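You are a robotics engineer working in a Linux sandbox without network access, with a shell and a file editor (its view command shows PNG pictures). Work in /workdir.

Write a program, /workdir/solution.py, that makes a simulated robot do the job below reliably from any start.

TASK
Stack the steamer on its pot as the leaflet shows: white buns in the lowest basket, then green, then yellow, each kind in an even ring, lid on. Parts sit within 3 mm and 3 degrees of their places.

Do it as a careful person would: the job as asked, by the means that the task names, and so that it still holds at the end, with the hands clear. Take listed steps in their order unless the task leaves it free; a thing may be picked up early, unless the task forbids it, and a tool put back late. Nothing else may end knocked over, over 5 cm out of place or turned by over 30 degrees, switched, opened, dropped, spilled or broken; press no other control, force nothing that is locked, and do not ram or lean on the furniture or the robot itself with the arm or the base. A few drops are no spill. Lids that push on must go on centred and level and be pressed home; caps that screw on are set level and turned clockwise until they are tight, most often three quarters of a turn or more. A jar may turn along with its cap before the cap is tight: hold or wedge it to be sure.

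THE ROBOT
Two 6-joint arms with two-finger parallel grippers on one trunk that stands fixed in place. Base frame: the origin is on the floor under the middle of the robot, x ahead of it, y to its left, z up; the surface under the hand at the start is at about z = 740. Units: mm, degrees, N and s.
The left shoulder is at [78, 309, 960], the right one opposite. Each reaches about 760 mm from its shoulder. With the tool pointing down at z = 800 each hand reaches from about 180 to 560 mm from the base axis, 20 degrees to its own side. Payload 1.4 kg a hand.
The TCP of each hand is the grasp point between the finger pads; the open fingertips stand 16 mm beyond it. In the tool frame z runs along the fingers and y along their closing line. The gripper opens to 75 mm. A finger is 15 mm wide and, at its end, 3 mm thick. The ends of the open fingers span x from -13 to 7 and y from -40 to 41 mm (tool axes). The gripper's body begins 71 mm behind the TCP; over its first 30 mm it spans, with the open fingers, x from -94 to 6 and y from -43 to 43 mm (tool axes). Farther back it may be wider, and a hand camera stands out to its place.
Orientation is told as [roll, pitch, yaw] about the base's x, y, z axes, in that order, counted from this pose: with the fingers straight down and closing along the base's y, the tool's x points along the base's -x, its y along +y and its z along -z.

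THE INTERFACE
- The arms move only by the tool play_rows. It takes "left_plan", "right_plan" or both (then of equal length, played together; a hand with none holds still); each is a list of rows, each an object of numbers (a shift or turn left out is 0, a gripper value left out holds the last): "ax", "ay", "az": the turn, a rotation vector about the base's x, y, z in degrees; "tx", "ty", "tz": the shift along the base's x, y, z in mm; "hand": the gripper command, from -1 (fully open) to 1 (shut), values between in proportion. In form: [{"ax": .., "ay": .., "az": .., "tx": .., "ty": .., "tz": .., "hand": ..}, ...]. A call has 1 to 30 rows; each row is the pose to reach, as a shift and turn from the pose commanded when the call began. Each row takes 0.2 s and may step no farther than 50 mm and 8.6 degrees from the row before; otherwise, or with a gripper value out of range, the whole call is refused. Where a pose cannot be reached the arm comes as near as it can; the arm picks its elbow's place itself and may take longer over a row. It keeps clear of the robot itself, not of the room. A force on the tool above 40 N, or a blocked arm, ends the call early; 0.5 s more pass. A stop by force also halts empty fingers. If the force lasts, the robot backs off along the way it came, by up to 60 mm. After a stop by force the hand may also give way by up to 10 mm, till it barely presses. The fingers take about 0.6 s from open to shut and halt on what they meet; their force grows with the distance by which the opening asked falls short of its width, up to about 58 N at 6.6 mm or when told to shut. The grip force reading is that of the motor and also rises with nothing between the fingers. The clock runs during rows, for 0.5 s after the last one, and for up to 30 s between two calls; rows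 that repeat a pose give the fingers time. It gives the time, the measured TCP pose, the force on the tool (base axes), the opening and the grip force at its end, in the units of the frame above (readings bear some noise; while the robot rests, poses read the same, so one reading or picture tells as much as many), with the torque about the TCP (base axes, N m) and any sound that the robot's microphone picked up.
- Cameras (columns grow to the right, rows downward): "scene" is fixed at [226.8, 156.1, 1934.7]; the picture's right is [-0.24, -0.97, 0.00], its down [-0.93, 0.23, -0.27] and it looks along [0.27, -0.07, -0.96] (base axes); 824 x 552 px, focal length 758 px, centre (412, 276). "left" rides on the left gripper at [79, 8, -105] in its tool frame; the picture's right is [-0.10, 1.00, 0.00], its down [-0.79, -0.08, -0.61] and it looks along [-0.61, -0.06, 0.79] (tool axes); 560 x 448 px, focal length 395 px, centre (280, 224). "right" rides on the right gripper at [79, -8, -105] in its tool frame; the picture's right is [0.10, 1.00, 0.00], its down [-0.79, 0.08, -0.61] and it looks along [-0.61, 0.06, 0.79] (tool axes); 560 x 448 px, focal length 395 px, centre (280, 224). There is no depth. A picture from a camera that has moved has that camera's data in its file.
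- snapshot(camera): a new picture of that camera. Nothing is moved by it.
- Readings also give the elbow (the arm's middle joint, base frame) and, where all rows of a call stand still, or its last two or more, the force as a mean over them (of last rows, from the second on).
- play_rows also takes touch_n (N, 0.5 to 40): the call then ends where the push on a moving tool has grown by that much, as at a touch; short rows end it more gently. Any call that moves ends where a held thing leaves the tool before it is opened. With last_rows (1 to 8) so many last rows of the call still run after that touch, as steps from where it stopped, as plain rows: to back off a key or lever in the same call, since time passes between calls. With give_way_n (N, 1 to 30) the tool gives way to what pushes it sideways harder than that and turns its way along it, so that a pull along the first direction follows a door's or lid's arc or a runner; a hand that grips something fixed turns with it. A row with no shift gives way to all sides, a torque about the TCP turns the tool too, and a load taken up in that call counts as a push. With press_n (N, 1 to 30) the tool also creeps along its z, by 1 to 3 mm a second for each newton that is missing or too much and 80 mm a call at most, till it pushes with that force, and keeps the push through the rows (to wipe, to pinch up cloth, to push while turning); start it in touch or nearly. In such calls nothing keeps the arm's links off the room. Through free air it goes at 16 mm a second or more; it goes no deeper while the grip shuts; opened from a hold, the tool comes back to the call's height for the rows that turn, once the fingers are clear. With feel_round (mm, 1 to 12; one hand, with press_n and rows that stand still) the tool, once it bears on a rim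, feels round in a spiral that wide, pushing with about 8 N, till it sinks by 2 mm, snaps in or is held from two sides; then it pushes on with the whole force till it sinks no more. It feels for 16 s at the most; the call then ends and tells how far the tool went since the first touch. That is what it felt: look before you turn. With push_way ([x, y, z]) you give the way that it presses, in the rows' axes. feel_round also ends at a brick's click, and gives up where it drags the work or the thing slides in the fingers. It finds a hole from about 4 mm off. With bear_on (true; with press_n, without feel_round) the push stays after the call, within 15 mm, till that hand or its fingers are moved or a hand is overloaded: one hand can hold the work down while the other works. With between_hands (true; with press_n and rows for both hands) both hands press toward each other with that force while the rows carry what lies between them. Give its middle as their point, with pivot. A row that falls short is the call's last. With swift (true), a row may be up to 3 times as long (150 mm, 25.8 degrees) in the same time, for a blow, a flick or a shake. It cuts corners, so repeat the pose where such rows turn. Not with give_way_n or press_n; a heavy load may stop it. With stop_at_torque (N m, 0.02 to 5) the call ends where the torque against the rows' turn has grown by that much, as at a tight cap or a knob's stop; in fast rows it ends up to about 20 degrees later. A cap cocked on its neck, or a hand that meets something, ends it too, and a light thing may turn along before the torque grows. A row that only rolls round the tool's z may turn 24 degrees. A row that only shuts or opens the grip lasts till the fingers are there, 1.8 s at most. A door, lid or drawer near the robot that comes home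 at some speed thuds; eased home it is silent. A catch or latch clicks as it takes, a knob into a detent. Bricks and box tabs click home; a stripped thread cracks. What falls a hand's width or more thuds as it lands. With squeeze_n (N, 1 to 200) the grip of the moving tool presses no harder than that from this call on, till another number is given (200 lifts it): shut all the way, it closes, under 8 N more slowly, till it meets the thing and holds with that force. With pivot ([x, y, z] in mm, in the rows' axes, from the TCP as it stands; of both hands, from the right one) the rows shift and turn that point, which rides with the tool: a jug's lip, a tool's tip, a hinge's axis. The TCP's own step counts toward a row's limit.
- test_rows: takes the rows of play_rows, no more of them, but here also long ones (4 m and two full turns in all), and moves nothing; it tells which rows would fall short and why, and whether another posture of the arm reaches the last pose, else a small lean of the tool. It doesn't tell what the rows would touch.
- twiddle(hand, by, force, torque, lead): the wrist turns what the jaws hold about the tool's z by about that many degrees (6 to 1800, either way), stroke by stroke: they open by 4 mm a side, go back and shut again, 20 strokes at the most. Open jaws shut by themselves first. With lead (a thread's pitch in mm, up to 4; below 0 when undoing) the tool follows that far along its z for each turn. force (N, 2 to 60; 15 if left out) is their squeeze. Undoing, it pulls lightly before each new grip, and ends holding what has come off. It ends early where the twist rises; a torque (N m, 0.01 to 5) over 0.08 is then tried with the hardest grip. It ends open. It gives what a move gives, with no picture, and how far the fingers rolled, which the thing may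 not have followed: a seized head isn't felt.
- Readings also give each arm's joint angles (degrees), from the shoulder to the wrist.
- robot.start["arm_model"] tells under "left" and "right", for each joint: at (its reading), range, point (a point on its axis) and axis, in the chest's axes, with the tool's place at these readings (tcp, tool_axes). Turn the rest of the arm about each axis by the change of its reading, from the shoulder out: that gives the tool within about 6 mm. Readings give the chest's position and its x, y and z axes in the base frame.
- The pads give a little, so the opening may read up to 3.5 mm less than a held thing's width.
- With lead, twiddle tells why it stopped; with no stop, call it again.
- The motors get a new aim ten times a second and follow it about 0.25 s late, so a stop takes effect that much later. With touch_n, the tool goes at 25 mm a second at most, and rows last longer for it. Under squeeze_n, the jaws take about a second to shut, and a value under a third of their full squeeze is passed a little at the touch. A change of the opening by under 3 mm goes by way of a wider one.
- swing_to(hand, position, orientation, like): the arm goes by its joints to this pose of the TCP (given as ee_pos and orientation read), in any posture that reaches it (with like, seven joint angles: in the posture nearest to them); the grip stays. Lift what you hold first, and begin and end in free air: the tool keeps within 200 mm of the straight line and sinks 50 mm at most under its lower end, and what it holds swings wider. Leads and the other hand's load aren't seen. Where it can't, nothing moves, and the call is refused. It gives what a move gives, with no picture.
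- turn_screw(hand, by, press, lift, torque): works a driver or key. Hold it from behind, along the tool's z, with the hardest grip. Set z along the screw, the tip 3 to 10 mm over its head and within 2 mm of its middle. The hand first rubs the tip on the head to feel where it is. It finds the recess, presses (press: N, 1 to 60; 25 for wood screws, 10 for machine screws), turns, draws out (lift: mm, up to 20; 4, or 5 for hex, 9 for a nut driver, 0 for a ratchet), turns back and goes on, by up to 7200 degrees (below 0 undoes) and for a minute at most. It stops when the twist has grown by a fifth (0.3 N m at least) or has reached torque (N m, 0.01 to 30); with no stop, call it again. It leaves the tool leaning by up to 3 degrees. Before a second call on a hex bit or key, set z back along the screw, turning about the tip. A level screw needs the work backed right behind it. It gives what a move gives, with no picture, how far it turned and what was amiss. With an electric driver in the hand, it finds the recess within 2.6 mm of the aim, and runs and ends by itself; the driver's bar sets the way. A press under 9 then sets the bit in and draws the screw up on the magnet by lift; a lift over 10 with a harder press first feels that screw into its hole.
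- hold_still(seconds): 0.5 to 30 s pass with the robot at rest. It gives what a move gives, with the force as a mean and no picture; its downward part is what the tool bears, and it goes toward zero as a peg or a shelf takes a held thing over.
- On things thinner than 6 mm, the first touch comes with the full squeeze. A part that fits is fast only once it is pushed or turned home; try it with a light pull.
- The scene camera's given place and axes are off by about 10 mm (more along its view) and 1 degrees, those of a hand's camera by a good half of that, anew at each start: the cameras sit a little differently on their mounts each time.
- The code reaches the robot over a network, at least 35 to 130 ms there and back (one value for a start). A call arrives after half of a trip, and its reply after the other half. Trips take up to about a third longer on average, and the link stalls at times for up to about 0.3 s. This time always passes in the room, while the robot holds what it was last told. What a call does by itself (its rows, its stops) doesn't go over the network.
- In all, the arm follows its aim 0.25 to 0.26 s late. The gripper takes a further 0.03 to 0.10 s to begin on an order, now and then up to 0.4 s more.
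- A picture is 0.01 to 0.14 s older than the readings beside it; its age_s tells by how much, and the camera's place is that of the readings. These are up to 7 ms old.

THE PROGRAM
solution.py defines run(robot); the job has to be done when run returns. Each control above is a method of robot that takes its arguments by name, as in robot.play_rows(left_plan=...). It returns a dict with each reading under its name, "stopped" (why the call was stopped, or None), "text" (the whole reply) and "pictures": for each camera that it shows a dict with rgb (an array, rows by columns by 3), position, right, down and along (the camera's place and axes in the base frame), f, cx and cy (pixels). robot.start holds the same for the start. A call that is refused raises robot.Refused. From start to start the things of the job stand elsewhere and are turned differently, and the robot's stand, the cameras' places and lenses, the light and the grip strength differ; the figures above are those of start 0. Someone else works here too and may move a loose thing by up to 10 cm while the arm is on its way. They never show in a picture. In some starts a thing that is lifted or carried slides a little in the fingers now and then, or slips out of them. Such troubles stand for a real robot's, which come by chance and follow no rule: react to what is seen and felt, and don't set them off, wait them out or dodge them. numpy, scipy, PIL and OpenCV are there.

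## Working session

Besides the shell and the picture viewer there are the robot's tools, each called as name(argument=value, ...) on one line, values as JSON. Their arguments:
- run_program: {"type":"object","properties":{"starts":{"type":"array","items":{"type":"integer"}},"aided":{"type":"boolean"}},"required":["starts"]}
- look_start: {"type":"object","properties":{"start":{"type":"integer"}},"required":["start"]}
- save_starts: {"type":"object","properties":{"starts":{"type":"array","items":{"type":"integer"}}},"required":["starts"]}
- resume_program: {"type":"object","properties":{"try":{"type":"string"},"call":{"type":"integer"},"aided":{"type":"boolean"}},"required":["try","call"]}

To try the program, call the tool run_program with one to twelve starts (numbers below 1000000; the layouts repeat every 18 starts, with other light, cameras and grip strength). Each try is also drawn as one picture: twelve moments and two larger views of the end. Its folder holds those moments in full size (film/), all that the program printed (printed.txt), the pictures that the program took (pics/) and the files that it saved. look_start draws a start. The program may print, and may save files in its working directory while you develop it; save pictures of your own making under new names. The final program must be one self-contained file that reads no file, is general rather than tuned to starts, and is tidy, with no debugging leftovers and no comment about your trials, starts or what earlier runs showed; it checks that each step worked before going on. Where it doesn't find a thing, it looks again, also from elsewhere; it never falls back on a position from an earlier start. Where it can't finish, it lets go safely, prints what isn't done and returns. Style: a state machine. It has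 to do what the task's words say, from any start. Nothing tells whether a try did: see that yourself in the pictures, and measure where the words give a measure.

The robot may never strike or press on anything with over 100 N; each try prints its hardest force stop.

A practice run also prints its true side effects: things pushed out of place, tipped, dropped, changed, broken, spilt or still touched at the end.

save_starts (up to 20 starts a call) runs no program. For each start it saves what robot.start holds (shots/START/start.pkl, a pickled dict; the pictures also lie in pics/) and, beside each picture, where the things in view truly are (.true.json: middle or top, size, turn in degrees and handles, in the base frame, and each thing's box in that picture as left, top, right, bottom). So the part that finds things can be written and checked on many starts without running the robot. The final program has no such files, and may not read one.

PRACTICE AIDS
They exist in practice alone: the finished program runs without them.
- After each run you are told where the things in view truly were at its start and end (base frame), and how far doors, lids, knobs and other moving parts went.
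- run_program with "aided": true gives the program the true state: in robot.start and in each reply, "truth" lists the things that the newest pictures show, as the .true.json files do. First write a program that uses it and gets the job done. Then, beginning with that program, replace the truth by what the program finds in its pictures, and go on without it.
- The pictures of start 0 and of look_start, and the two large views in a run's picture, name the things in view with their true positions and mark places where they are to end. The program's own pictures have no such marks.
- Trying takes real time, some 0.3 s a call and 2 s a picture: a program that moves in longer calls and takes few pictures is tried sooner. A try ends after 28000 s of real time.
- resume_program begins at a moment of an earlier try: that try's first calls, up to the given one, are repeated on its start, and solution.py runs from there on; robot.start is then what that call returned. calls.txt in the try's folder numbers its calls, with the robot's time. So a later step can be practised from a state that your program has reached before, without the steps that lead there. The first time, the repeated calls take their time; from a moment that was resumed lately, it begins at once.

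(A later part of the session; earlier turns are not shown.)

```bash
cd /workdir/dev; cat src/f_world.py
```

```text
# ---------------------------------------------------------------- the things on the table

class Thing:
    """A part whose middle (for the round parts, that of the top edge) and heading the belief tracks.

    A bun is doubted while it may be a false find or may lie tipped.
    """

    def __init__(self, belief, kind, middle):
        self.belief, self.kind, self.axis = belief, kind, UP
        self.failed_grips, self.plain_headings, self.sightings, self.doubted = [], 0, 0, False
        self.indices = belief.add(np.r_[middle, 0], [100, 100, 30, 500])

    @property
    def middle(self):
        return self.belief.mean[self.indices[:3]]

    @property
    def yaw(self):
        return self.belief.mean[self.indices[3]]

    @property
    def tipped(self):
        return self.kind in OUTLINES and self.axis[2] < 1

    def apart(self, point):
        return np.linalg.norm((self.middle - point)[..., :2], axis=-1)

    def suppose(self, middle, yaw):
        """Takes in where a hand has just left it."""
        self.belief.correct(self.indices, lambda values: values - np.r_[middle, yaw], np.diag([4, 4, 3, 6.0]) ** 2)

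    def stands_at(self, z, spread):
        """Takes in the height of the surface under it; returns whether that agrees with the pictures."""
        middle = z + height_of_middle(self.kind, self.axis)
        return self.belief.correct(self.indices[2:3], lambda values: values - middle, np.eye(1) * spread ** 2, 12) < 12


class Sighting:
    """A fit in its camera's own frame, so that it stays true while the belief changes."""

    def __init__(self, hand, view, kind, fit, yaw=None):
        self.hand, self.angles, self.kind = hand, hand.angles, kind
        self.place, self.axis = (fit.origin - view.position) @ view.axes, fit.axis @ view.axes
        self.heading = None if yaw is None else heading(yaw) @ view.axes
        self.plain = self.place[2] < 330 and unit(view.position - fit.origin)[2] > 0.65
        self.telling = kind in OUTLINES or fit.seen > (0.45 if self.plain else 0.7)
        size = 3 if kind in OUTLINES else 6
        frame = np.kron(np.eye(size // 3), view.axes)
        known = fit.information[:size, :size] + np.diag([1e-3, 1e-3, 1e-3, 1, 1, 1][:size])
        self.noise = frame.T @ np.linalg.inv(known) @ frame + np.diag(([0.04] * 3 + [3e-6] * 3)[:size])
        self.noise[:3, :3] += np.outer(self.place, self.place) * (0.008 if kind in OUTLINES else 0.002) ** 2

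    @property
    def middle(self):
        position, axes = self.hand.camera(self.angles)
        return position + axes @ self.place

    @property
    def upward(self):
        return self.hand.camera(self.angles)[1] @ self.axis

    def correct(self, thing, gate=25.0):
        """Corrects the belief by this sighting of a thing, unless the two disagree."""
        level = len(self.noise) == 6 and thing.axis[2] == 1
        size = 6 if level else 3

        def misfit(values):
            position, axes = self.hand.camera(self.angles, values[:, :-4])
            shift = np.einsum("ni,nij->nj", values[:, -4:-1] - position, axes) - self.place
            return np.c_[shift, np.cross(self.axis, axes[:, 2])] if level else shift

        def misturn(values):
            way = self.hand.camera(self.angles, values[:, :-4])[1] @ self.heading
            turned = np.degrees(np.arctan2(way[:, 1], way[:, 0])) - values[:, -1]
            return (wrap(turned[0], 180) + wrap(turned - turned[0], 180))[:, None]

        indices = np.r_[self.hand.model.indices, thing.indices]
        surprise = thing.belief.correct(indices, misfit, self.noise[:size, :size], gate)
        if surprise > gate:
            dbg('   surprise', thing.kind, np.round(thing.middle, 1), np.round(self.middle - thing.middle, 1), round(surprise), np.round(self.upward, 3))  #DBG
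            return False
        thing.sightings += 1
        if self.heading is not None:
            noise = np.eye(1) * (0.3 if self.plain else 4.0) ** 2
            thing.plain_headings += self.plain
            if thing.belief.correct(indices, misturn, noise, 20) > 20:
                dbg('   turned', thing.kind, thing.yaw, misturn(thing.belief.mean[indices][None]))  #DBG
                thing.belief.loosen(thing.indices[3:], 20.0)
                thing.belief.correct(indices, misturn, noise)
        return True


def outside(beyond, above):
    """Distance from a solid, given how far beside it and how far above it a point is."""
    return np.hypot(np.maximum(beyond, 0), np.maximum(above, 0)) + np.minimum(np.maximum(beyond, above), 0)


class World:
    """What is known of the table: trays, loose things, and the top part of the stack."""

    CELL = 4.0
    CELLS = np.stack(np.broadcast_arrays(np.arange(100, 900, CELL)[None], np.arange(-720, 860, CELL)[:, None],
                                         TABLE_Z + TRAY_HEIGHT / 2), -1)

    def __init__(self):
        self.belief = Belief()
        self.things, self.trays = [], []
        self.top, self.layers = None, 0
        self.table, self.blocked = np.zeros(self.CELLS.shape[:2]), []

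    def of_kind(self, kind):
        return [thing for thing in self.things if thing.kind == kind and thing is not self.top]

    def add(self, kind, middle):
        self.things.append(Thing(self.belief, kind, middle))
        return self.things[-1]

    def forget(self, *things):
        self.things = [thing for thing in self.things if thing not in things]

    def in_stack(self, point):
        return self.top is not None and self.top.apart(point) < BASKET_RIM[0]

    def on_top(self):
        """The things that lie in or on the top part of the stack."""
        return [thing for thing in self.things if thing is not self.top and self.in_stack(thing.middle)]

    def uncovered(self):
        """All things but the top of the stack while a basket or the lid lies on it."""
        covered = any(thing.kind in RIMS for thing in self.on_top())
        return [thing for thing in self.things if not (covered and thing is self.top)]

    def shortfall(self, kind):
        """How many parts of a kind that are not covered yet have no known place."""
        counts = {bun: count for bun, count, _ in LAYERS[max(self.layers - 1, 0):]}
        counts.update(pot=self.top is None, basket=len(LAYERS) - self.layers, lid=self.layers <= len(LAYERS))
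        return max(counts.get(kind, 0), 0) - len(self.of_kind(kind))

    def missing(self):
        return [kind for kind in MIDDLES if self.shortfall(kind) > 0]

    def pile_on(self, thing):
        """Makes a part the top of the stack and forgets what it covers."""
        self.forget(self.top, *(other for other in self.on_top() if other is not thing))
        self.top, self.layers = thing, self.layers + 1

    # -- surfaces

    def map_surfaces(self, views):
        """Finds the trays and the bare table in several views."""
        tray, table, weight = np.zeros((3,) + self.table.shape)
        for view in views:
            light, red, yellow = np.moveaxis(view.sample(view.colours, view.project(self.CELLS)), -1, 0)
            sure = view.sees(self.CELLS) * (np.linalg.norm(self.CELLS - view.position, axis=-1) / 400) ** -4
            tray += sure * ((red < -0.09) & (abs(yellow) < 0.2))
            table += sure * ((abs(red) < 0.07) & (abs(yellow) < 0.12) & (light > -0.7))
            weight += sure
        self.table = table / (weight + 0.02)
        votes = ((tray - table) / (weight + 0.02)).astype(np.float32)
        side, pivot = int(TRAY_SIDE / self.CELL), (votes.shape[1] / 2, votes.shape[0] / 2)
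        self.trays = []
        while len(self.trays) < 2:
            options = []
            for yaw in np.arange(-45, 45, 1.0):
                back = cv2.getRotationMatrix2D(pivot, -yaw, 1.0)
                back[:, 2] -= back[:, :2] @ [100, 0]
                turned = cv2.warpAffine(votes, back, (votes.shape[1] + 200, votes.shape[0]),
                                        flags=cv2.INTER_LINEAR | cv2.WARP_INVERSE_MAP)
                _, best, _, at = cv2.minMaxLoc(cv2.blur(turned, (side, side)))
                options.append((best, yaw, back @ np.r_[at, 1]))
            best, yaw, at = max(options, key=lambda option: option[0])
            if best < 0.08:
                break
            self.trays.append((self.CELLS[0, 0] + np.r_[at * self.CELL, 0], about(2, yaw)))
            votes[self.beyond_tray(self.CELLS, self.trays[-1]) < 15] = -1

    @staticmethod
    def beyond_tray(points, tray):
        return abs((points - tray[0]) @ tray[1][:, :2]).max(-1) - TRAY_SIDE / 2

    def surface(self, point):
        """The height of what a thing stands on at a place, and how sure that is."""
        if self.in_stack(point):
            return self.top.middle[2] - BASKET_DEPTH, 0.6
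        beyond = min((self.beyond_tray(point, tray) for tray in self.trays), default=0.0)
        if abs(beyond) < 8:
            return TABLE_Z + TRAY_FLOOR / 2, 2.5
        return TABLE_Z + TRAY_FLOOR * (beyond < 0), 0.5

    def bare(self, point, radius):
        """Whether a part of some radius can stand at a place on the table or on a tray."""
        beyond = min((self.beyond_tray(point, tray) for tray in self.trays), default=np.inf)
        table = self.table[np.linalg.norm((self.CELLS - point)[..., :2], axis=-1) < radius + 23].mean()
        return (all(np.hypot(*(point - other)[:2]) > radius + 40 for other in self.blocked)
                and ((beyond < -radius - 25 and table < 0.25) or (beyond > radius + 20 and table > 0.8)))

    def by_leaflet(self, points):
        """How deep points lie in the room where the leaflet may stand, which leans back behind the pot."""
        pots = [self.top] if self.top else self.of_kind("pot")
        x, y, z = np.moveaxis(points - np.r_[pots[0].middle[:2] if pots else (500, 130), TABLE_Z], -1, 0)
        return np.maximum(x - 150 - 0.3 * z, 0) * (abs(y) < 360) * (z < 330)

    def solids(self, without, berth):
        """Upright rings and discs as (centre, inner radius, outer radius, top, rounding).

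        Baskets are hollow where no berth is asked for, which is kept from the stack.
        """
        for thing in self.things:
            middle = thing.middle
            if thing is without:
                continue
            if thing.kind == "yellow" or thing.tipped:
                yield middle, -99, 11, middle[2] + 11, 5
            elif thing.kind in OUTLINES:
                yield middle, -99, 0, middle[2] - 2.5, 16.8
            elif thing.kind == "basket":
                inner = BASKET_RIM[0] if berth is None else -99
                yield middle, inner, BASKET_RIM[1], middle[2], berth if berth and thing is self.top else 0
            elif thing.kind == "lid":
                yield middle, -99, BASKET_RIM[1], middle[2] + 4, 0
                yield middle, -99, 24, middle[2] + LID_HEIGHT - LID_EDGE, 0
            if thing.kind == "pot" or thing is self.top:
                yield middle, *POT_RIM, TABLE_Z + POT_HEIGHT, 0
                for side in (-12, 12, 168, 192):
                    yield middle + 92 * heading(thing.yaw + side), -99, 18, TABLE_Z + POT_HEIGHT - POT_HANDLE_DROP, 5

    def clearance(self, points, radii, arms, without=None, rise=0.0, berth=0.0):
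        """The least distance of each set of balls, which may yet rise, from the things.

        Flat surfaces count as twice as far.
        """
        trunk = outside(points[..., 0] - TRUNK_FRONT, abs(points[..., 1]) - TRUNK_SIDE) - radii
        plate = outside(outside(points[..., 0] - PLATE_FRONT, abs(points[..., 1]) - PLATE_SIDE),
                        np.maximum(points[..., 2] - PLATE_TOP, PLATE_BOTTOM - rise - points[..., 2])) - radii - 12
        gaps = np.minimum(np.minimum(trunk, plate), 2 * (points[..., 2] - TABLE_Z - radii))
        low, high = (bound(points.reshape(-1, 3), axis=0) for bound in (np.min, np.max))
        for tray in self.trays:
            beyond = self.beyond_tray(points, tray)
            floor = 2 * (outside(beyond, points[..., 2] - TABLE_Z - TRAY_FLOOR) - radii)
            rim = outside(abs(beyond + 4) - 5, points[..., 2] - TABLE_Z - TRAY_HEIGHT) - radii
            gaps = np.minimum(gaps, np.minimum(floor, rim))
        for centre, inner, outer, top, rounding in [*arms, *self.solids(without, berth)]:
            if np.all(abs(np.clip(centre, low, high) - centre)[:2] < outer + 60) and low[2] < top + 80:
                radius = np.hypot(points[..., 0] - centre[0], points[..., 1] - centre[1])
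                beyond = np.maximum(inner - radius, radius - outer)
                gaps = np.minimum(gaps, outside(beyond, points[..., 2] - top) - rounding - radii)
        return gaps.min(-1)

    # -- seeing

    def hidden(self, eyes, points):
        """Whether the robot's plate or the stack stands between eyes and points beside it."""
        line = points + np.multiply.outer(np.linspace(0, 1, 30), eyes - points)
        x, y, z = np.moveaxis(line, -1, 0)
        blocked = (x < PLATE_FRONT + 8) & (abs(y) < PLATE_SIDE) & (z > PLATE_BOTTOM - 8) & (z < PLATE_TOP + 8)
        if self.top:
            blocked |= ((self.top.apart(line) < POT_RIM[1] + 10) & (z < self.top.middle[2])
                        & (self.top.apart(points) > POT_RIM[1] + 10))
        return blocked.any(0)

    def shows(self, view, points):
        """Whether a view would show buns at these points well."""
        whole = view.sees(points[:, None] + rim_points(25, 0, 6)).all(1)
        return whole & (np.linalg.norm(points - view.position, axis=1) < 450) & ~self.hidden(view.position, points)

    def see(self, hand, view, wide=False, lost=()):
        """Updates the belief from a view; returns the things that it shows. Buns of lost kinds may lie tipped."""
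        sightings = []
        for thing in self.uncovered():
            if thing.kind in RIMS and view.sees(thing.middle + rim_points(BASKET_RIM[1], 0)).mean() > 0.3:
                sightings += self._sight_known(hand, view, thing)
        if wide:
            sightings += self._sight_others(hand, view, sightings)
        seen = self._take_in(sightings, view)
        hand.aim(view)

        def in_the_open(point):
            return (130 < point[0] < 800 and np.linalg.norm(point - view.position) < 650
                    and all(thing.apart(point) > 70 for thing in self.things if thing.kind in RIMS))

        seen += self._take_in([Sighting(hand, view, kind, fit) for kind in OUTLINES for fit in find_buns(
            view, kind, TABLE_Z + TRAY_FLOOR / 2, in_the_open, self.of_kind(kind), kind in lost)], view)
        hand.aim(view)
        return seen

    def see_inside(self, hand, view, kind, lost):
        """Updates the buns of a kind in the top basket; returns those that the view shows."""
        view.keep(self.top.middle + rim_points(BASKET_RIM[0] + 1, 0, 48))
        fits = find_buns(view, kind, self.top.middle[2] - BASKET_DEPTH, self.in_stack, self.of_kind(kind),
                         kind in lost, 0.1, 0.4)
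        return self._take_in([Sighting(hand, view, kind, fit) for fit in fits], view)

    @staticmethod
    def _rim(view, kind, middle, axis, least_seen):
        for reach in (14.0, 28.0):
            fit = fit_rim(view, RIMS[kind], middle, axis, reach)
            if fit.seen < least_seen or fit.support > 0.72 or np.linalg.norm(middle - view.position) > 280:
                break
        if fit.seen < least_seen or fit.support < 0.72:
            return None
        rim = circle(view, fit, np.mean(RIMS[kind]))[0]
        yellow = np.median(view.sample(view.colours, view.project(rim))[view.sees(rim), 2])
        return fit if (yellow < 0.11) == (kind == "pot") else None

    def _sight_known(self, hand, view, thing):
        fit = self._rim(view, thing.kind, thing.middle, thing.axis, 0.28)
        if fit is None or abs(fit.origin[2] - thing.middle[2]) > 20:
            return []
        return [Sighting(hand, view, thing.kind, fit, YAW_FINDERS[thing.kind](view, fit))]

    def _sight_others(self, hand, view, known):
        """Searches the whole view for the stack's top, for a part on it, and for baskets and the lid on the table."""
        levels, found = [("pot", TABLE_Z + POT_HEIGHT)], []
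        if self.top:
            following = "basket" if self.layers < len(LAYERS) else "lid"
            levels = [(self.top.kind, self.top.middle[2]), (following, self.top.middle[2] + MIDDLES[following] - FOOT)]
        for kind, z in levels + [(kind, TABLE_Z + TRAY_FLOOR / 2 + MIDDLES[kind]) for kind in ("basket", "lid")]:
            spots = islice(rim_spots(view, RIMS[kind], z, view.on_plane(np.array([280, 150.0]), z), 280), 40)
            for spot in islice((spot for spot in spots if all(
                    np.linalg.norm((spot - other.middle)[:2]) > 100 for other in known + found)), 5):
                fit = self._rim(view, kind, spot, UP, 0.5)
                if fit and abs(fit.origin[2] - z) < 35 and (kind == "lid") == (weave_yaw(view, fit) is not None):
                    found.append(Sighting(hand, view, kind, fit, YAW_FINDERS[kind](view, fit)))
        return found

    def _common_shift(self, sightings):
        """The shift that brings the most sightings onto known things, a short one being favoured."""
        shifts = np.reshape([thing.middle - middle for kind, middle in [(one.kind, one.middle) for one in sightings]
                             for thing in self.things if thing.kind == kind], (-1, 3))
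        options = np.vstack([np.zeros(3), shifts])
        votes = np.exp(-np.square(options[:, None] - shifts).sum(-1) / 15 ** 2).sum(1)
        return options[np.argmax(votes - np.linalg.norm(options, axis=1) / 25)]

    def _take_in(self, sightings, view):
        """Matches sightings with known things, the nearest first; the others are moved or new things."""
        seen, doubtful = [], []

        def nearest(sighting, shift=0.0):
            middle = sighting.middle + shift
            return min(((np.linalg.norm((thing.middle - middle) * [1, 1, 2]), thing) for thing in self.uncovered()
                        if thing.kind == sighting.kind and thing not in seen),
                       key=lambda pair: pair[0], default=(np.inf, None))

        while sightings:
            shift = 0.0 if seen else self._common_shift(sightings)
            sighting = min(sightings, key=lambda one: nearest(one, shift)[0])
            sightings.remove(sighting)
            distance, thing = nearest(sighting, shift)
            if distance < 60 and sighting.correct(thing):
                seen.append(thing)
            elif sighting.telling or distance > 60:
                doubtful.append(sighting)
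        for sighting in doubtful:
            distance, thing = nearest(sighting)
            if distance < 110 and self._may_have_moved(thing, sighting, distance, view):
                dbg('   moved', thing.kind, thing.middle.round(1), sighting.middle.round(1))  #DBG
                self._move(thing, sighting, distance)
                seen.append(thing)
            else:
                thing = self.add(sighting.kind, sighting.middle)
                thing.doubted = thing.kind in OUTLINES
                if self._place(thing, sighting) and all(
                        other is thing or np.linalg.norm(other.middle - thing.middle) > 20
                        for other in self.of_kind(thing.kind)):
                    seen.append(thing)
                else:
                    self.forget(thing)
        return seen

    def _may_have_moved(self, thing, sighting, distance, view):
        if thing.kind in RIMS:
            return thing is not self.top or abs(sighting.middle[2] - thing.middle[2]) < 25
        return distance < 24 or (self.shortfall(thing.kind) <= 0 and view.sees(thing.middle[None]).all()
                                 and self.in_stack(thing.middle) == self.in_stack(sighting.middle))

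    def _move(self, thing, sighting, distance):
        """Sets anew a thing that shows that far from its place; a slight miss of the stack may be the arm's."""
        riders, before, yaw = self.on_top() if thing is self.top else [], thing.middle, thing.yaw
        if thing is self.top:
            self.belief.loosen(thing.indices, [1.5, 1.5, 0, 0.5] if distance < 6 else [30, 30, 0, distance])
            sighting.hand.model.doubt()
        else:
            self.belief.loosen(thing.indices, [30, 30, 5, distance])
        thing.doubted |= thing.kind in OUTLINES and distance > 12
        self._place(thing, sighting)
        for rider in riders:
            self.belief.mean[rider.indices[:3]] = thing.middle + about(2, thing.yaw - yaw) @ (rider.middle - before)
            self.belief.loosen(rider.indices[:2], distance / 3)

    def _place(self, thing, sighting):
        """Sets a new or moved thing by a sighting; returns whether such a thing can be there."""
        least_tilt = 45.0 if thing.kind in OUTLINES else 1.5
        tilted = sighting.upward[2] < np.cos(np.radians(least_tilt)) and self.trays and thing.kind != "pot"
        thing.axis = sighting.upward if tilted and thing is not self.top else UP
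        if not sighting.correct(thing):
            return False
        if thing.kind == "pot":
            return thing.stands_at(TABLE_Z, 0.3)
        if thing.kind in RIMS and (thing.axis[2] < 1 or self.in_stack(thing.middle)):
            return True
        z, spread = self.surface(thing.middle)
        return thing.stands_at(z, spread + 1.5 * thing.doubted)
```

```bash
cd /workdir/dev; cat src/g_plan.py; cat src/z_dev.py; cat lib.py
```

```text
# ---------------------------------------------------------------- planning

YAWS = np.arange(0, 360, 6.0)[:, None]
OPEN_TO_TAKE = {"white": 50.0, "green": 50.0, "yellow": 48.0, "basket": 22.0, "lid": 30.0}
OPEN_TO_LEAVE = {"white": 40.0, "green": 40.0, "yellow": 40.0, "basket": 22.0, "lid": 30.0}
GRIPPED = {"white": 33.0, "green": 33.0, "yellow": 31.0, "basket": 6.0, "lid": 8.0}
SQUEEZE = {"white": 10, "green": 10, "yellow": 10, "basket": 40, "lid": 40}


def grips(kind, yaw, strained):
    """Ways to hold an upright part, by tool heading and variant: TCP from its middle, tool axes, awkwardness."""
    if kind == "lid":
        lean, roll = (grid.ravel() for grid in np.meshgrid(np.arange(-15, 31, 5.0), np.arange(-40, 41, 5.0)))
        axes = tool_axes(yaw + np.array([[90.0], [-90.0]]), lean, roll)
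        return (LID_BAR - LID_EDGE) * UP - axes @ PADS, axes, 0.03 * abs(lean) + 0.03 * abs(roll)
    if kind == "basket":
        lean, side = (grid.ravel() for grid in np.meshgrid(np.arange(10, 36, 5.0), [1, -1]))
        axes = tool_axes(YAWS, lean)
        depth = 22.0
        pad_middle = depth * (np.tan(np.radians(39.5 - lean)) - np.tan(np.radians(lean))) / 2
        offsets = (np.mean(BASKET_RIM) * side[:, None] * axes[..., 1] - depth * UP - axes @ [-1, 0, 16]
                   - pad_middle[:, None] * heading(YAWS))
        return offsets, axes, 0.06 * abs(lean - 20)
    # Leaning fingers reach past the bun's axis. At the end of the reach, a higher grip keeps the camera off the table.
    stances = [(lean, 0, 4 * ramp(lean, 15, 45)) for lean in np.r_[-35, -30, -23, -16, -10:46:5, 48:56:2.5]]
    stances += [(lean, higher, past) for lean in np.arange(53, 62, 2.0)
                for higher, past in ([(3, 4), (6, 4), (9, 4), (3, 1), (6, 1)] if strained else [(3, 4)])]
    lean, higher, past, roll = np.array([(*stance, roll) for stance in stances
                                         for roll in ([0] if kind == "yellow" else [0, -7, 7])]).T
    axes = tool_axes(YAWS, lean, roll)
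    offsets = (WAISTS[kind] - BUN_MIDDLE + higher[:, None]) * UP - axes @ [0, 0, 10.5] + past[:, None] * heading(YAWS)
    lowest = (axes[..., 2, :] @ finger_points(OPEN_TO_TAKE[kind]).T).min(-1) + offsets[..., 2] + BUN_MIDDLE
    offsets[..., 2] += np.maximum(2.8 - lowest, 0)
    awkward = 0.02 * abs(lean - 10) + 0.1 * np.maximum(-10 - lean, 0) + 0.25 * higher
    return offsets, axes, awkward + (lean > 50) * (4 - past)


def overhang(points, radii, margin):
    """How far each set of balls has to go forward to rise past the robot's plate by a margin."""
    under = (points[..., 2] - radii < PLATE_TOP) & (abs(points[..., 1]) < PLATE_SIDE + margin)
    return (under * (PLATE_FRONT + margin + radii - points[..., 0])).max(-1, initial=0)


def berth_at(world, point):
    """The room that a hand leaves to the stack while it works at a point, or None where it works in the stack."""
    return None if world.in_stack(point) else 10.0


def rate(world, hand, kind, point, positions, axes, widths, without):
    """Merit and clearance of tool poses for a part at a point, which are reached from straight above."""
    rise = rise_at(world, kind, point)
    angles, ease = hand.model.solve(positions, axes)
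    ease = np.minimum(ease, hand.model.solve(positions + rise * UP, axes)[1])
    clear, risk = np.full(ease.shape, -99.0), 0.004 * abs(angles[..., 5])
    reached = ease > 1
    if reached.any():
        body = hand.body(angles[reached], widths)
        clear[reached] = world.clearance(*body, without, rise, berth_at(world, point))
        risk[reached] += 0.05 * world.by_leaflet(body[0]).max(-1) + 0.04 * overhang(*body[:2], 32)
    return -6 * np.exp(-clear / 2.5) - 4 * np.exp(-np.maximum(ease, 0) / 8) - risk, clear


def rise_at(world, kind, point):
    """How far above its place a part is brought before it is lowered."""
    if kind not in OUTLINES:
        return 26.0
    return BASKET_DEPTH + 10 if world.in_stack(point) else 40.0


def opening_at(world, kind, point):
    return OPEN_TO_LEAVE[kind] + 2 if kind in OUTLINES and world.in_stack(point) else OPEN_TO_TAKE[kind]


def plan_grip(world, hand, thing, middle, goal, goal_yaw, least, upright):
    """The best grip on a thing at middle with which it can be set down at goal, a given line of it being upright.

    It is the TCP from the middle, the tool's axes and that line, or None.
    """
    kind = thing.kind
    offsets, axes, awkward = grips(kind, thing.yaw, least < 2)
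    tilt = tilt_to(upright)
    taking, clear = rate(world, hand, kind, middle, middle + offsets @ tilt.T, tilt @ axes,
                         (opening_at(world, kind, middle), GRIPPED[kind]), thing)
    taking[clear < least] = -np.inf
    taking -= world.hidden(middle + offsets @ tilt.T + 40 * UP + tilt @ axes @ hand.mount[0], middle)
    failures = sum(np.einsum("...ij,ij", tilt @ axes, failed) > 2.7 for failed in thing.failed_grips)
    taking -= np.where(failures > 1, np.inf, 5 * failures)
    if kind in OUTLINES:
        askew = abs((tilt @ axes)[..., 1] @ thing.axis)
        taking -= np.where((askew > 0.2) & (upright[2] < 1), np.inf, 9 * askew)
    if np.isinf(taking).all():
        return None
    leaving = []
    for spin in [0] if goal_yaw is None else goal_yaw - thing.yaw + np.array([0, 180]):
        spun = about(2, spin)
        merit, clear = rate(world, hand, kind, goal, goal + offsets @ spun.T + UP, spun @ axes,
                            OPEN_TO_LEAVE[kind], thing)
        leaving.append(np.where(clear < least, -np.inf, merit))
    total = taking + (leaving[0].max(0) if goal_yaw is None else np.maximum(*leaving)) - awkward
    best = np.unravel_index(np.argmax(total), total.shape)
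    return None if np.isinf(total[best]) else (tilt @ offsets[best], tilt @ axes[best], upright)


def plan_set_down(world, hand, goal, goal_yaw):
    """The best heading at which to set the held part down at goal, or None."""
    hold = hand.hold
    yaws = np.arange(0, 360, 3.0) if goal_yaw is None else goal_yaw + np.array([0, 180.0])
    axes = about(2, yaws) @ hold.axes.T
    merit, clear = rate(world, hand, hold.kind, goal, goal + UP - axes @ hold.middle, axes,
                        OPEN_TO_LEAVE[hold.kind], None)
    merit -= 0.002 * np.linalg.norm(rotvec_of(axes @ hand.pose[1].T), axis=1)
    best = np.argmax(merit)
    dbg('  set-down yaw', yaws[best], 'clear', clear[best].round(1), 'tool', tool_text(axes[best]))  #DBG
    return yaws[best] if clear[best] > -2 else None


def viewpoints(world, hand, point, distance, slant, way=np.zeros(3)):
    """Some readings at which a point shows clear of the fingers, from about that distance, slant and way."""
    yaw, lean, roll, away = (grid.ravel() for grid in np.meshgrid(
        np.arange(0, 360, 10.0), np.arange(-22, 41, 7.0), [0, -12, 12.0], distance * np.array([0.9, 1, 1.15])))
    axes = tool_axes(yaw, lean, roll)
    aside = -0.3 * np.sign(hand.hold.middle[1]) if hand.hold and hand.hold.kind == "basket" else 0.0
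    sight = axes @ hand.mount[1] @ unit(np.array([aside, -0.29, 1]))
    angles, ease = hand.model.solve(point - away[:, None] * sight - axes @ hand.mount[0], axes)
    merit = (-abs(np.degrees(np.arccos(-sight[:, 2])) - slant) / 10 - 4 * abs(away / distance - 1)
             - abs(angles - hand.angles).sum(1) / 150 - 9 * world.hidden(point - away[:, None] * sight, point)
             + 3 * sight @ way)
    for unreached in hand.unreached:
        ease[abs(angles - unreached)[:, :3].max(1) < 8] = 0
    order = np.flatnonzero(ease > 5)[np.argsort(-merit[ease > 5])][:500]
    if len(order):
        body = hand.body(angles[order], 75.0, hand.hold)
        off_leaflet = world.by_leaflet(body[0]).max(1) <= np.clip(world.by_leaflet(point) - 50, 0, 50)
        over_table = (abs(body[0][..., 1]) + body[1]).max(1) < max(ROOM_SIDE, abs(point[1]) + 30)
        order = order[(world.clearance(*body) > 20) & off_leaflet & over_table]
    return [angles[order[rank]] for rank in (0, 5, 25, 100) if rank < len(order)]


def peeps(world, hand, view, position, axes, up):
    """Some readings beside and above a tool pose from which much of the stack's rim shows past the held part."""
    shifts = np.array([far * heading(way) + (up + more) * UP for far in np.arange(0, 201 + up, 15.0)
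                       for way in np.arange(0, 360, 20.0) for more in (0, 30, 60)])
    rim = world.top.middle + rim_points(BASKET_RIM[1], 0)
    now = hand.pose
    shown = view.sees(now[0] + (rim - position - shifts[:, None]) @ axes @ now[1].T).mean(1)
    angles, ease = hand.model.solve(position + shifts, np.broadcast_to(axes, (len(shifts), 3, 3)))
    merit = np.minimum(shown, 0.8 if up else 0.55) - np.linalg.norm(shifts, axis=1) / 500
    order = np.flatnonzero((ease > 0.5) & (shown > 0.35))
    order = order[np.argsort(-merit[order])][:60]
    if len(order):
        order = order[world.clearance(*hand.body(angles[order], hand.width, hand.hold)) > 12]
    if len(order): dbg('  peep', shifts[order[0]].round(), shown[order[0]])  #DBG
    return angles[order[::15]]


def column(hand, angles, top, pull, margin):
    """Readings that raise the tool to a height.

    It comes out from under the robot's plate, draws in where the reach ends and leans where a joint does.
    """
    position, axes = hand.model.tool(angles)
    position = position + [overhang(*hand.body(angles, hand.width, hand.hold)[:2], margin), 0, 0]
    heights = np.linspace(position[2], top, int((top - position[2]) / 25) + 2)[1:]
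    inward = unit((hand.kinematics.base - position) * [1, 1, 0])
    stops = position * [1, 1, 0] + heights[:, None, None] * UP + np.arange(0, 300, 8.0)[:, None] * inward
    options = hand.model.solve(stops, axes)[0]
    first = np.argmax(options[..., 2] > 14, axis=1)
    raised = [*options[np.arange(len(heights)), first], options[-1, first[-1]:][:pull // 8 + 1][-1]]
    return [angles, *np.clip(raised, *hand.kinematics.limits.T)]


def route(world, hand, goal):
    """A path of readings up, across and down that keeps clear of the things, or None."""
    start = hand.angles
    lowest = max(hand.model.tool(angles)[0][2] for angles in (start, goal))
    best, best_score = None, -np.inf
    for rise, style in product((0, 25, 55, 90, 130, 180, 240), ((0, 35), (100, 35), (0, 15))):
        up, down = (column(hand, angles, lowest + rise, *style) for angles in (start, goal))
        stops = np.array(up + down[::-1])
        path = np.vstack([np.linspace(a, b, int(abs(b - a).max() / 1.5) + 2)[:-1]
                          for a, b in zip(stops, stops[1:])] + [goal])
        clear = world.clearance(*hand.body(path, hand.width, hand.hold))
        gone = np.r_[0, np.cumsum(np.linalg.norm(np.diff(hand.model.tool(path)[0], axis=0), axis=1))]
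        # Near its ends a path need not be much clearer than they are.
        score, least = ((clear - np.minimum(most, np.minimum(
            clear[0] + gain * gone, clear[-1] + gain * (gone[-1] - gone)) - 2)).min() for most, gain in ((22, 0.25), (8, 0.1)))
        if least > -2 and score > best_score:
            best, best_score = path, score
        if score >= 0:
            break
    if best_score < -4: dbg('  route score', round(best_score, 1))  #DBG
    return best


# ---- development only
import pickle as _pickle, time as _time
_LOG = open('debug.txt', 'w'); _CALLS = [0, 0.0, None]; _N = [0]
_NM = {'white': 'pork bun', 'green': 'spinach bun', 'yellow': 'open dumpling', 'pot': 'steamer pot', 'basket': 'bamboo basket', 'lid': 'bamboo lid'}
def dbg(*a):
    print('[%d %.0f %.0f]' % (_CALLS[0], _CALLS[1], _time.process_time()), *a, file=_LOG, flush=True)
def tool_text(axes):
    z, y, x = Rotation.from_matrix(axes @ TOOL_DOWN).as_euler('ZYX', degrees=True)
    return '(%.0f %.0f %.0f)' % (z, -y, x)
class _Robot:
    def __init__(s, r): s.r = r; s.start = r.start; s.Refused = r.Refused; s.f = open('calls.pkl', 'wb'); _pickle.dump(('start', {}, _plain(r.start)), s.f)
    def __getattr__(s, n):
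        def call(**k):
            o = getattr(s.r, n)(**k); _CALLS[0] += 1; _CALLS[1] = o.get('t', _CALLS[1]); _CALLS[2] = o.get('truth', _CALLS[2])
            if 't' in o: _CALLS[3:] = [o]
            if o.get('sound') or 'ound' in o.get('text', ''): dbg('SOUND', [l for l in o['text'].splitlines() if 'ound' in l])
            _pickle.dump((n, k, _plain(o)), s.f); s.f.flush(); return o
        return call
def _plain(o):
    o = dict(o)
    if 'pictures' in o: o['pictures'] = {c: {k: v for k, v in p.items() if k != 'rgb'} for c, p in o['pictures'].items()}
    return o
def dbg_robot(r): return _Robot(r)
_VIEWS = open('views.pkl', 'wb')
def dbg_view(job, view):
    h = job.hand; _N[0] += 1
    _pickle.dump(dict(call=_CALLS[0], hand=h.name, f=view.f, position=view.position, axes=view.axes, grey=view.grey, width=h.width, angles=h.angles, pose=h.pose, mount=h.mount,
        hold=h.hold and dict(h.hold.__dict__), things=[(t.kind, t.middle, t.yaw, t.axis, t is job.world.top) for t in job.world.things], truth=_CALLS[2]), _VIEWS); _VIEWS.flush()
    job._before = h.pose
def dbg_seen(job, view, seen):
    p, R = job.hand.pose
    dbg(' look', job.hand.name, p.round(0), tool_text(R), 'jump', (p - job._before[0]).round(1), rotvec_of(R @ job._before[1].T).round(1), ''.join(t.kind[0] for t in seen))
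    if _CALLS[2]:
        E = []
        for t in seen:
            c = [np.r_[x['centre'][:2], x['foot_top_z'][0] + MIDDLES[t.kind], x['yaw']] for x in _CALLS[2] if x['name'] == _NM[t.kind]]
            if c:
                c = min(c, key=lambda c: np.linalg.norm(c[:3] - t.middle))
                if np.linalg.norm(c[:3] - t.middle) < 40 and job.world.in_stack(t.middle): E.append((t.kind[0], c.tolist(), (t.middle - c[:3]).round(1).tolist()) + ((round(float(wrap(t.yaw - c[3] - 90, 180)), 1),) if t.kind not in OUTLINES else ()))
        if E: dbg('   truth', *E)
def dbg_pose(job, tag, *more):
    h = job.hand; p, R = h.pose; o = _CALLS[3]
    dbg('  ' + tag, p.round(1), tool_text(R), 'w', h.width, o[h.name + '_gripper_force'], 'F', o[h.name + '_wrist_force'], 'lag', (h.commanded[0] - h.read[0]).round(1), *more, *([('held', (p + R @ h.hold.middle).round(1).tolist())] if h.hold else []))
def dbg_world(job):
    for t in job.world.things: dbg('  thing', t.kind, t.middle.round(1), round(t.yaw, 1))
    dbg('  trays', [(c.round(0).tolist(), round(bearing(m[:, 0]))) for c, m in job.world.trays])
    for h in job.hands.values(): dbg('  errors', h.name, job.world.belief.mean[h.model.indices].round(1).tolist(), h.mount[0].round(1), h.mount_support)
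    _pickle.dump(dict(mean=job.world.belief.mean, cov=job.world.belief.cov, things=[(t.kind, t.indices) for t in job.world.things], trays=job.world.trays, table=job.world.table, mounts={n: h.mount for n, h in job.hands.items()}), open('world.pkl', 'wb'))
def dbg_hook(job): pass
def dbg_after(job): pass
import sys,glob,json,pickle,numpy as np,os
from PIL import Image
def load(upto='y'):
    src=''.join(open(f).read() for f in sorted(glob.glob('/workdir/dev/src/[a-%s]_*.py'%upto)))
    src=''.join(l for l in src.splitlines(True) if '#DBG' not in l)
    g={}; exec(compile(src,'sol','exec'),g); return g
def pic(path):
    j=json.load(open(path[:-4]+'.json')); j['rgb']=np.array(Image.open(path).convert('RGB')); return j
def unpickle(p):
    out=[];f=open(p,'rb')
    while True:
        try: out.append(pickle.load(f))
        except EOFError: return out
def sub(name,a,b,n=1):
    p='/workdir/dev/src/'+name; s=open(p).read(); assert s.count(a)>=1,(name,a); assert n==0 or s.count(a)==1,('many',name,a); open(p,'w').write(s.replace(a,b))
```

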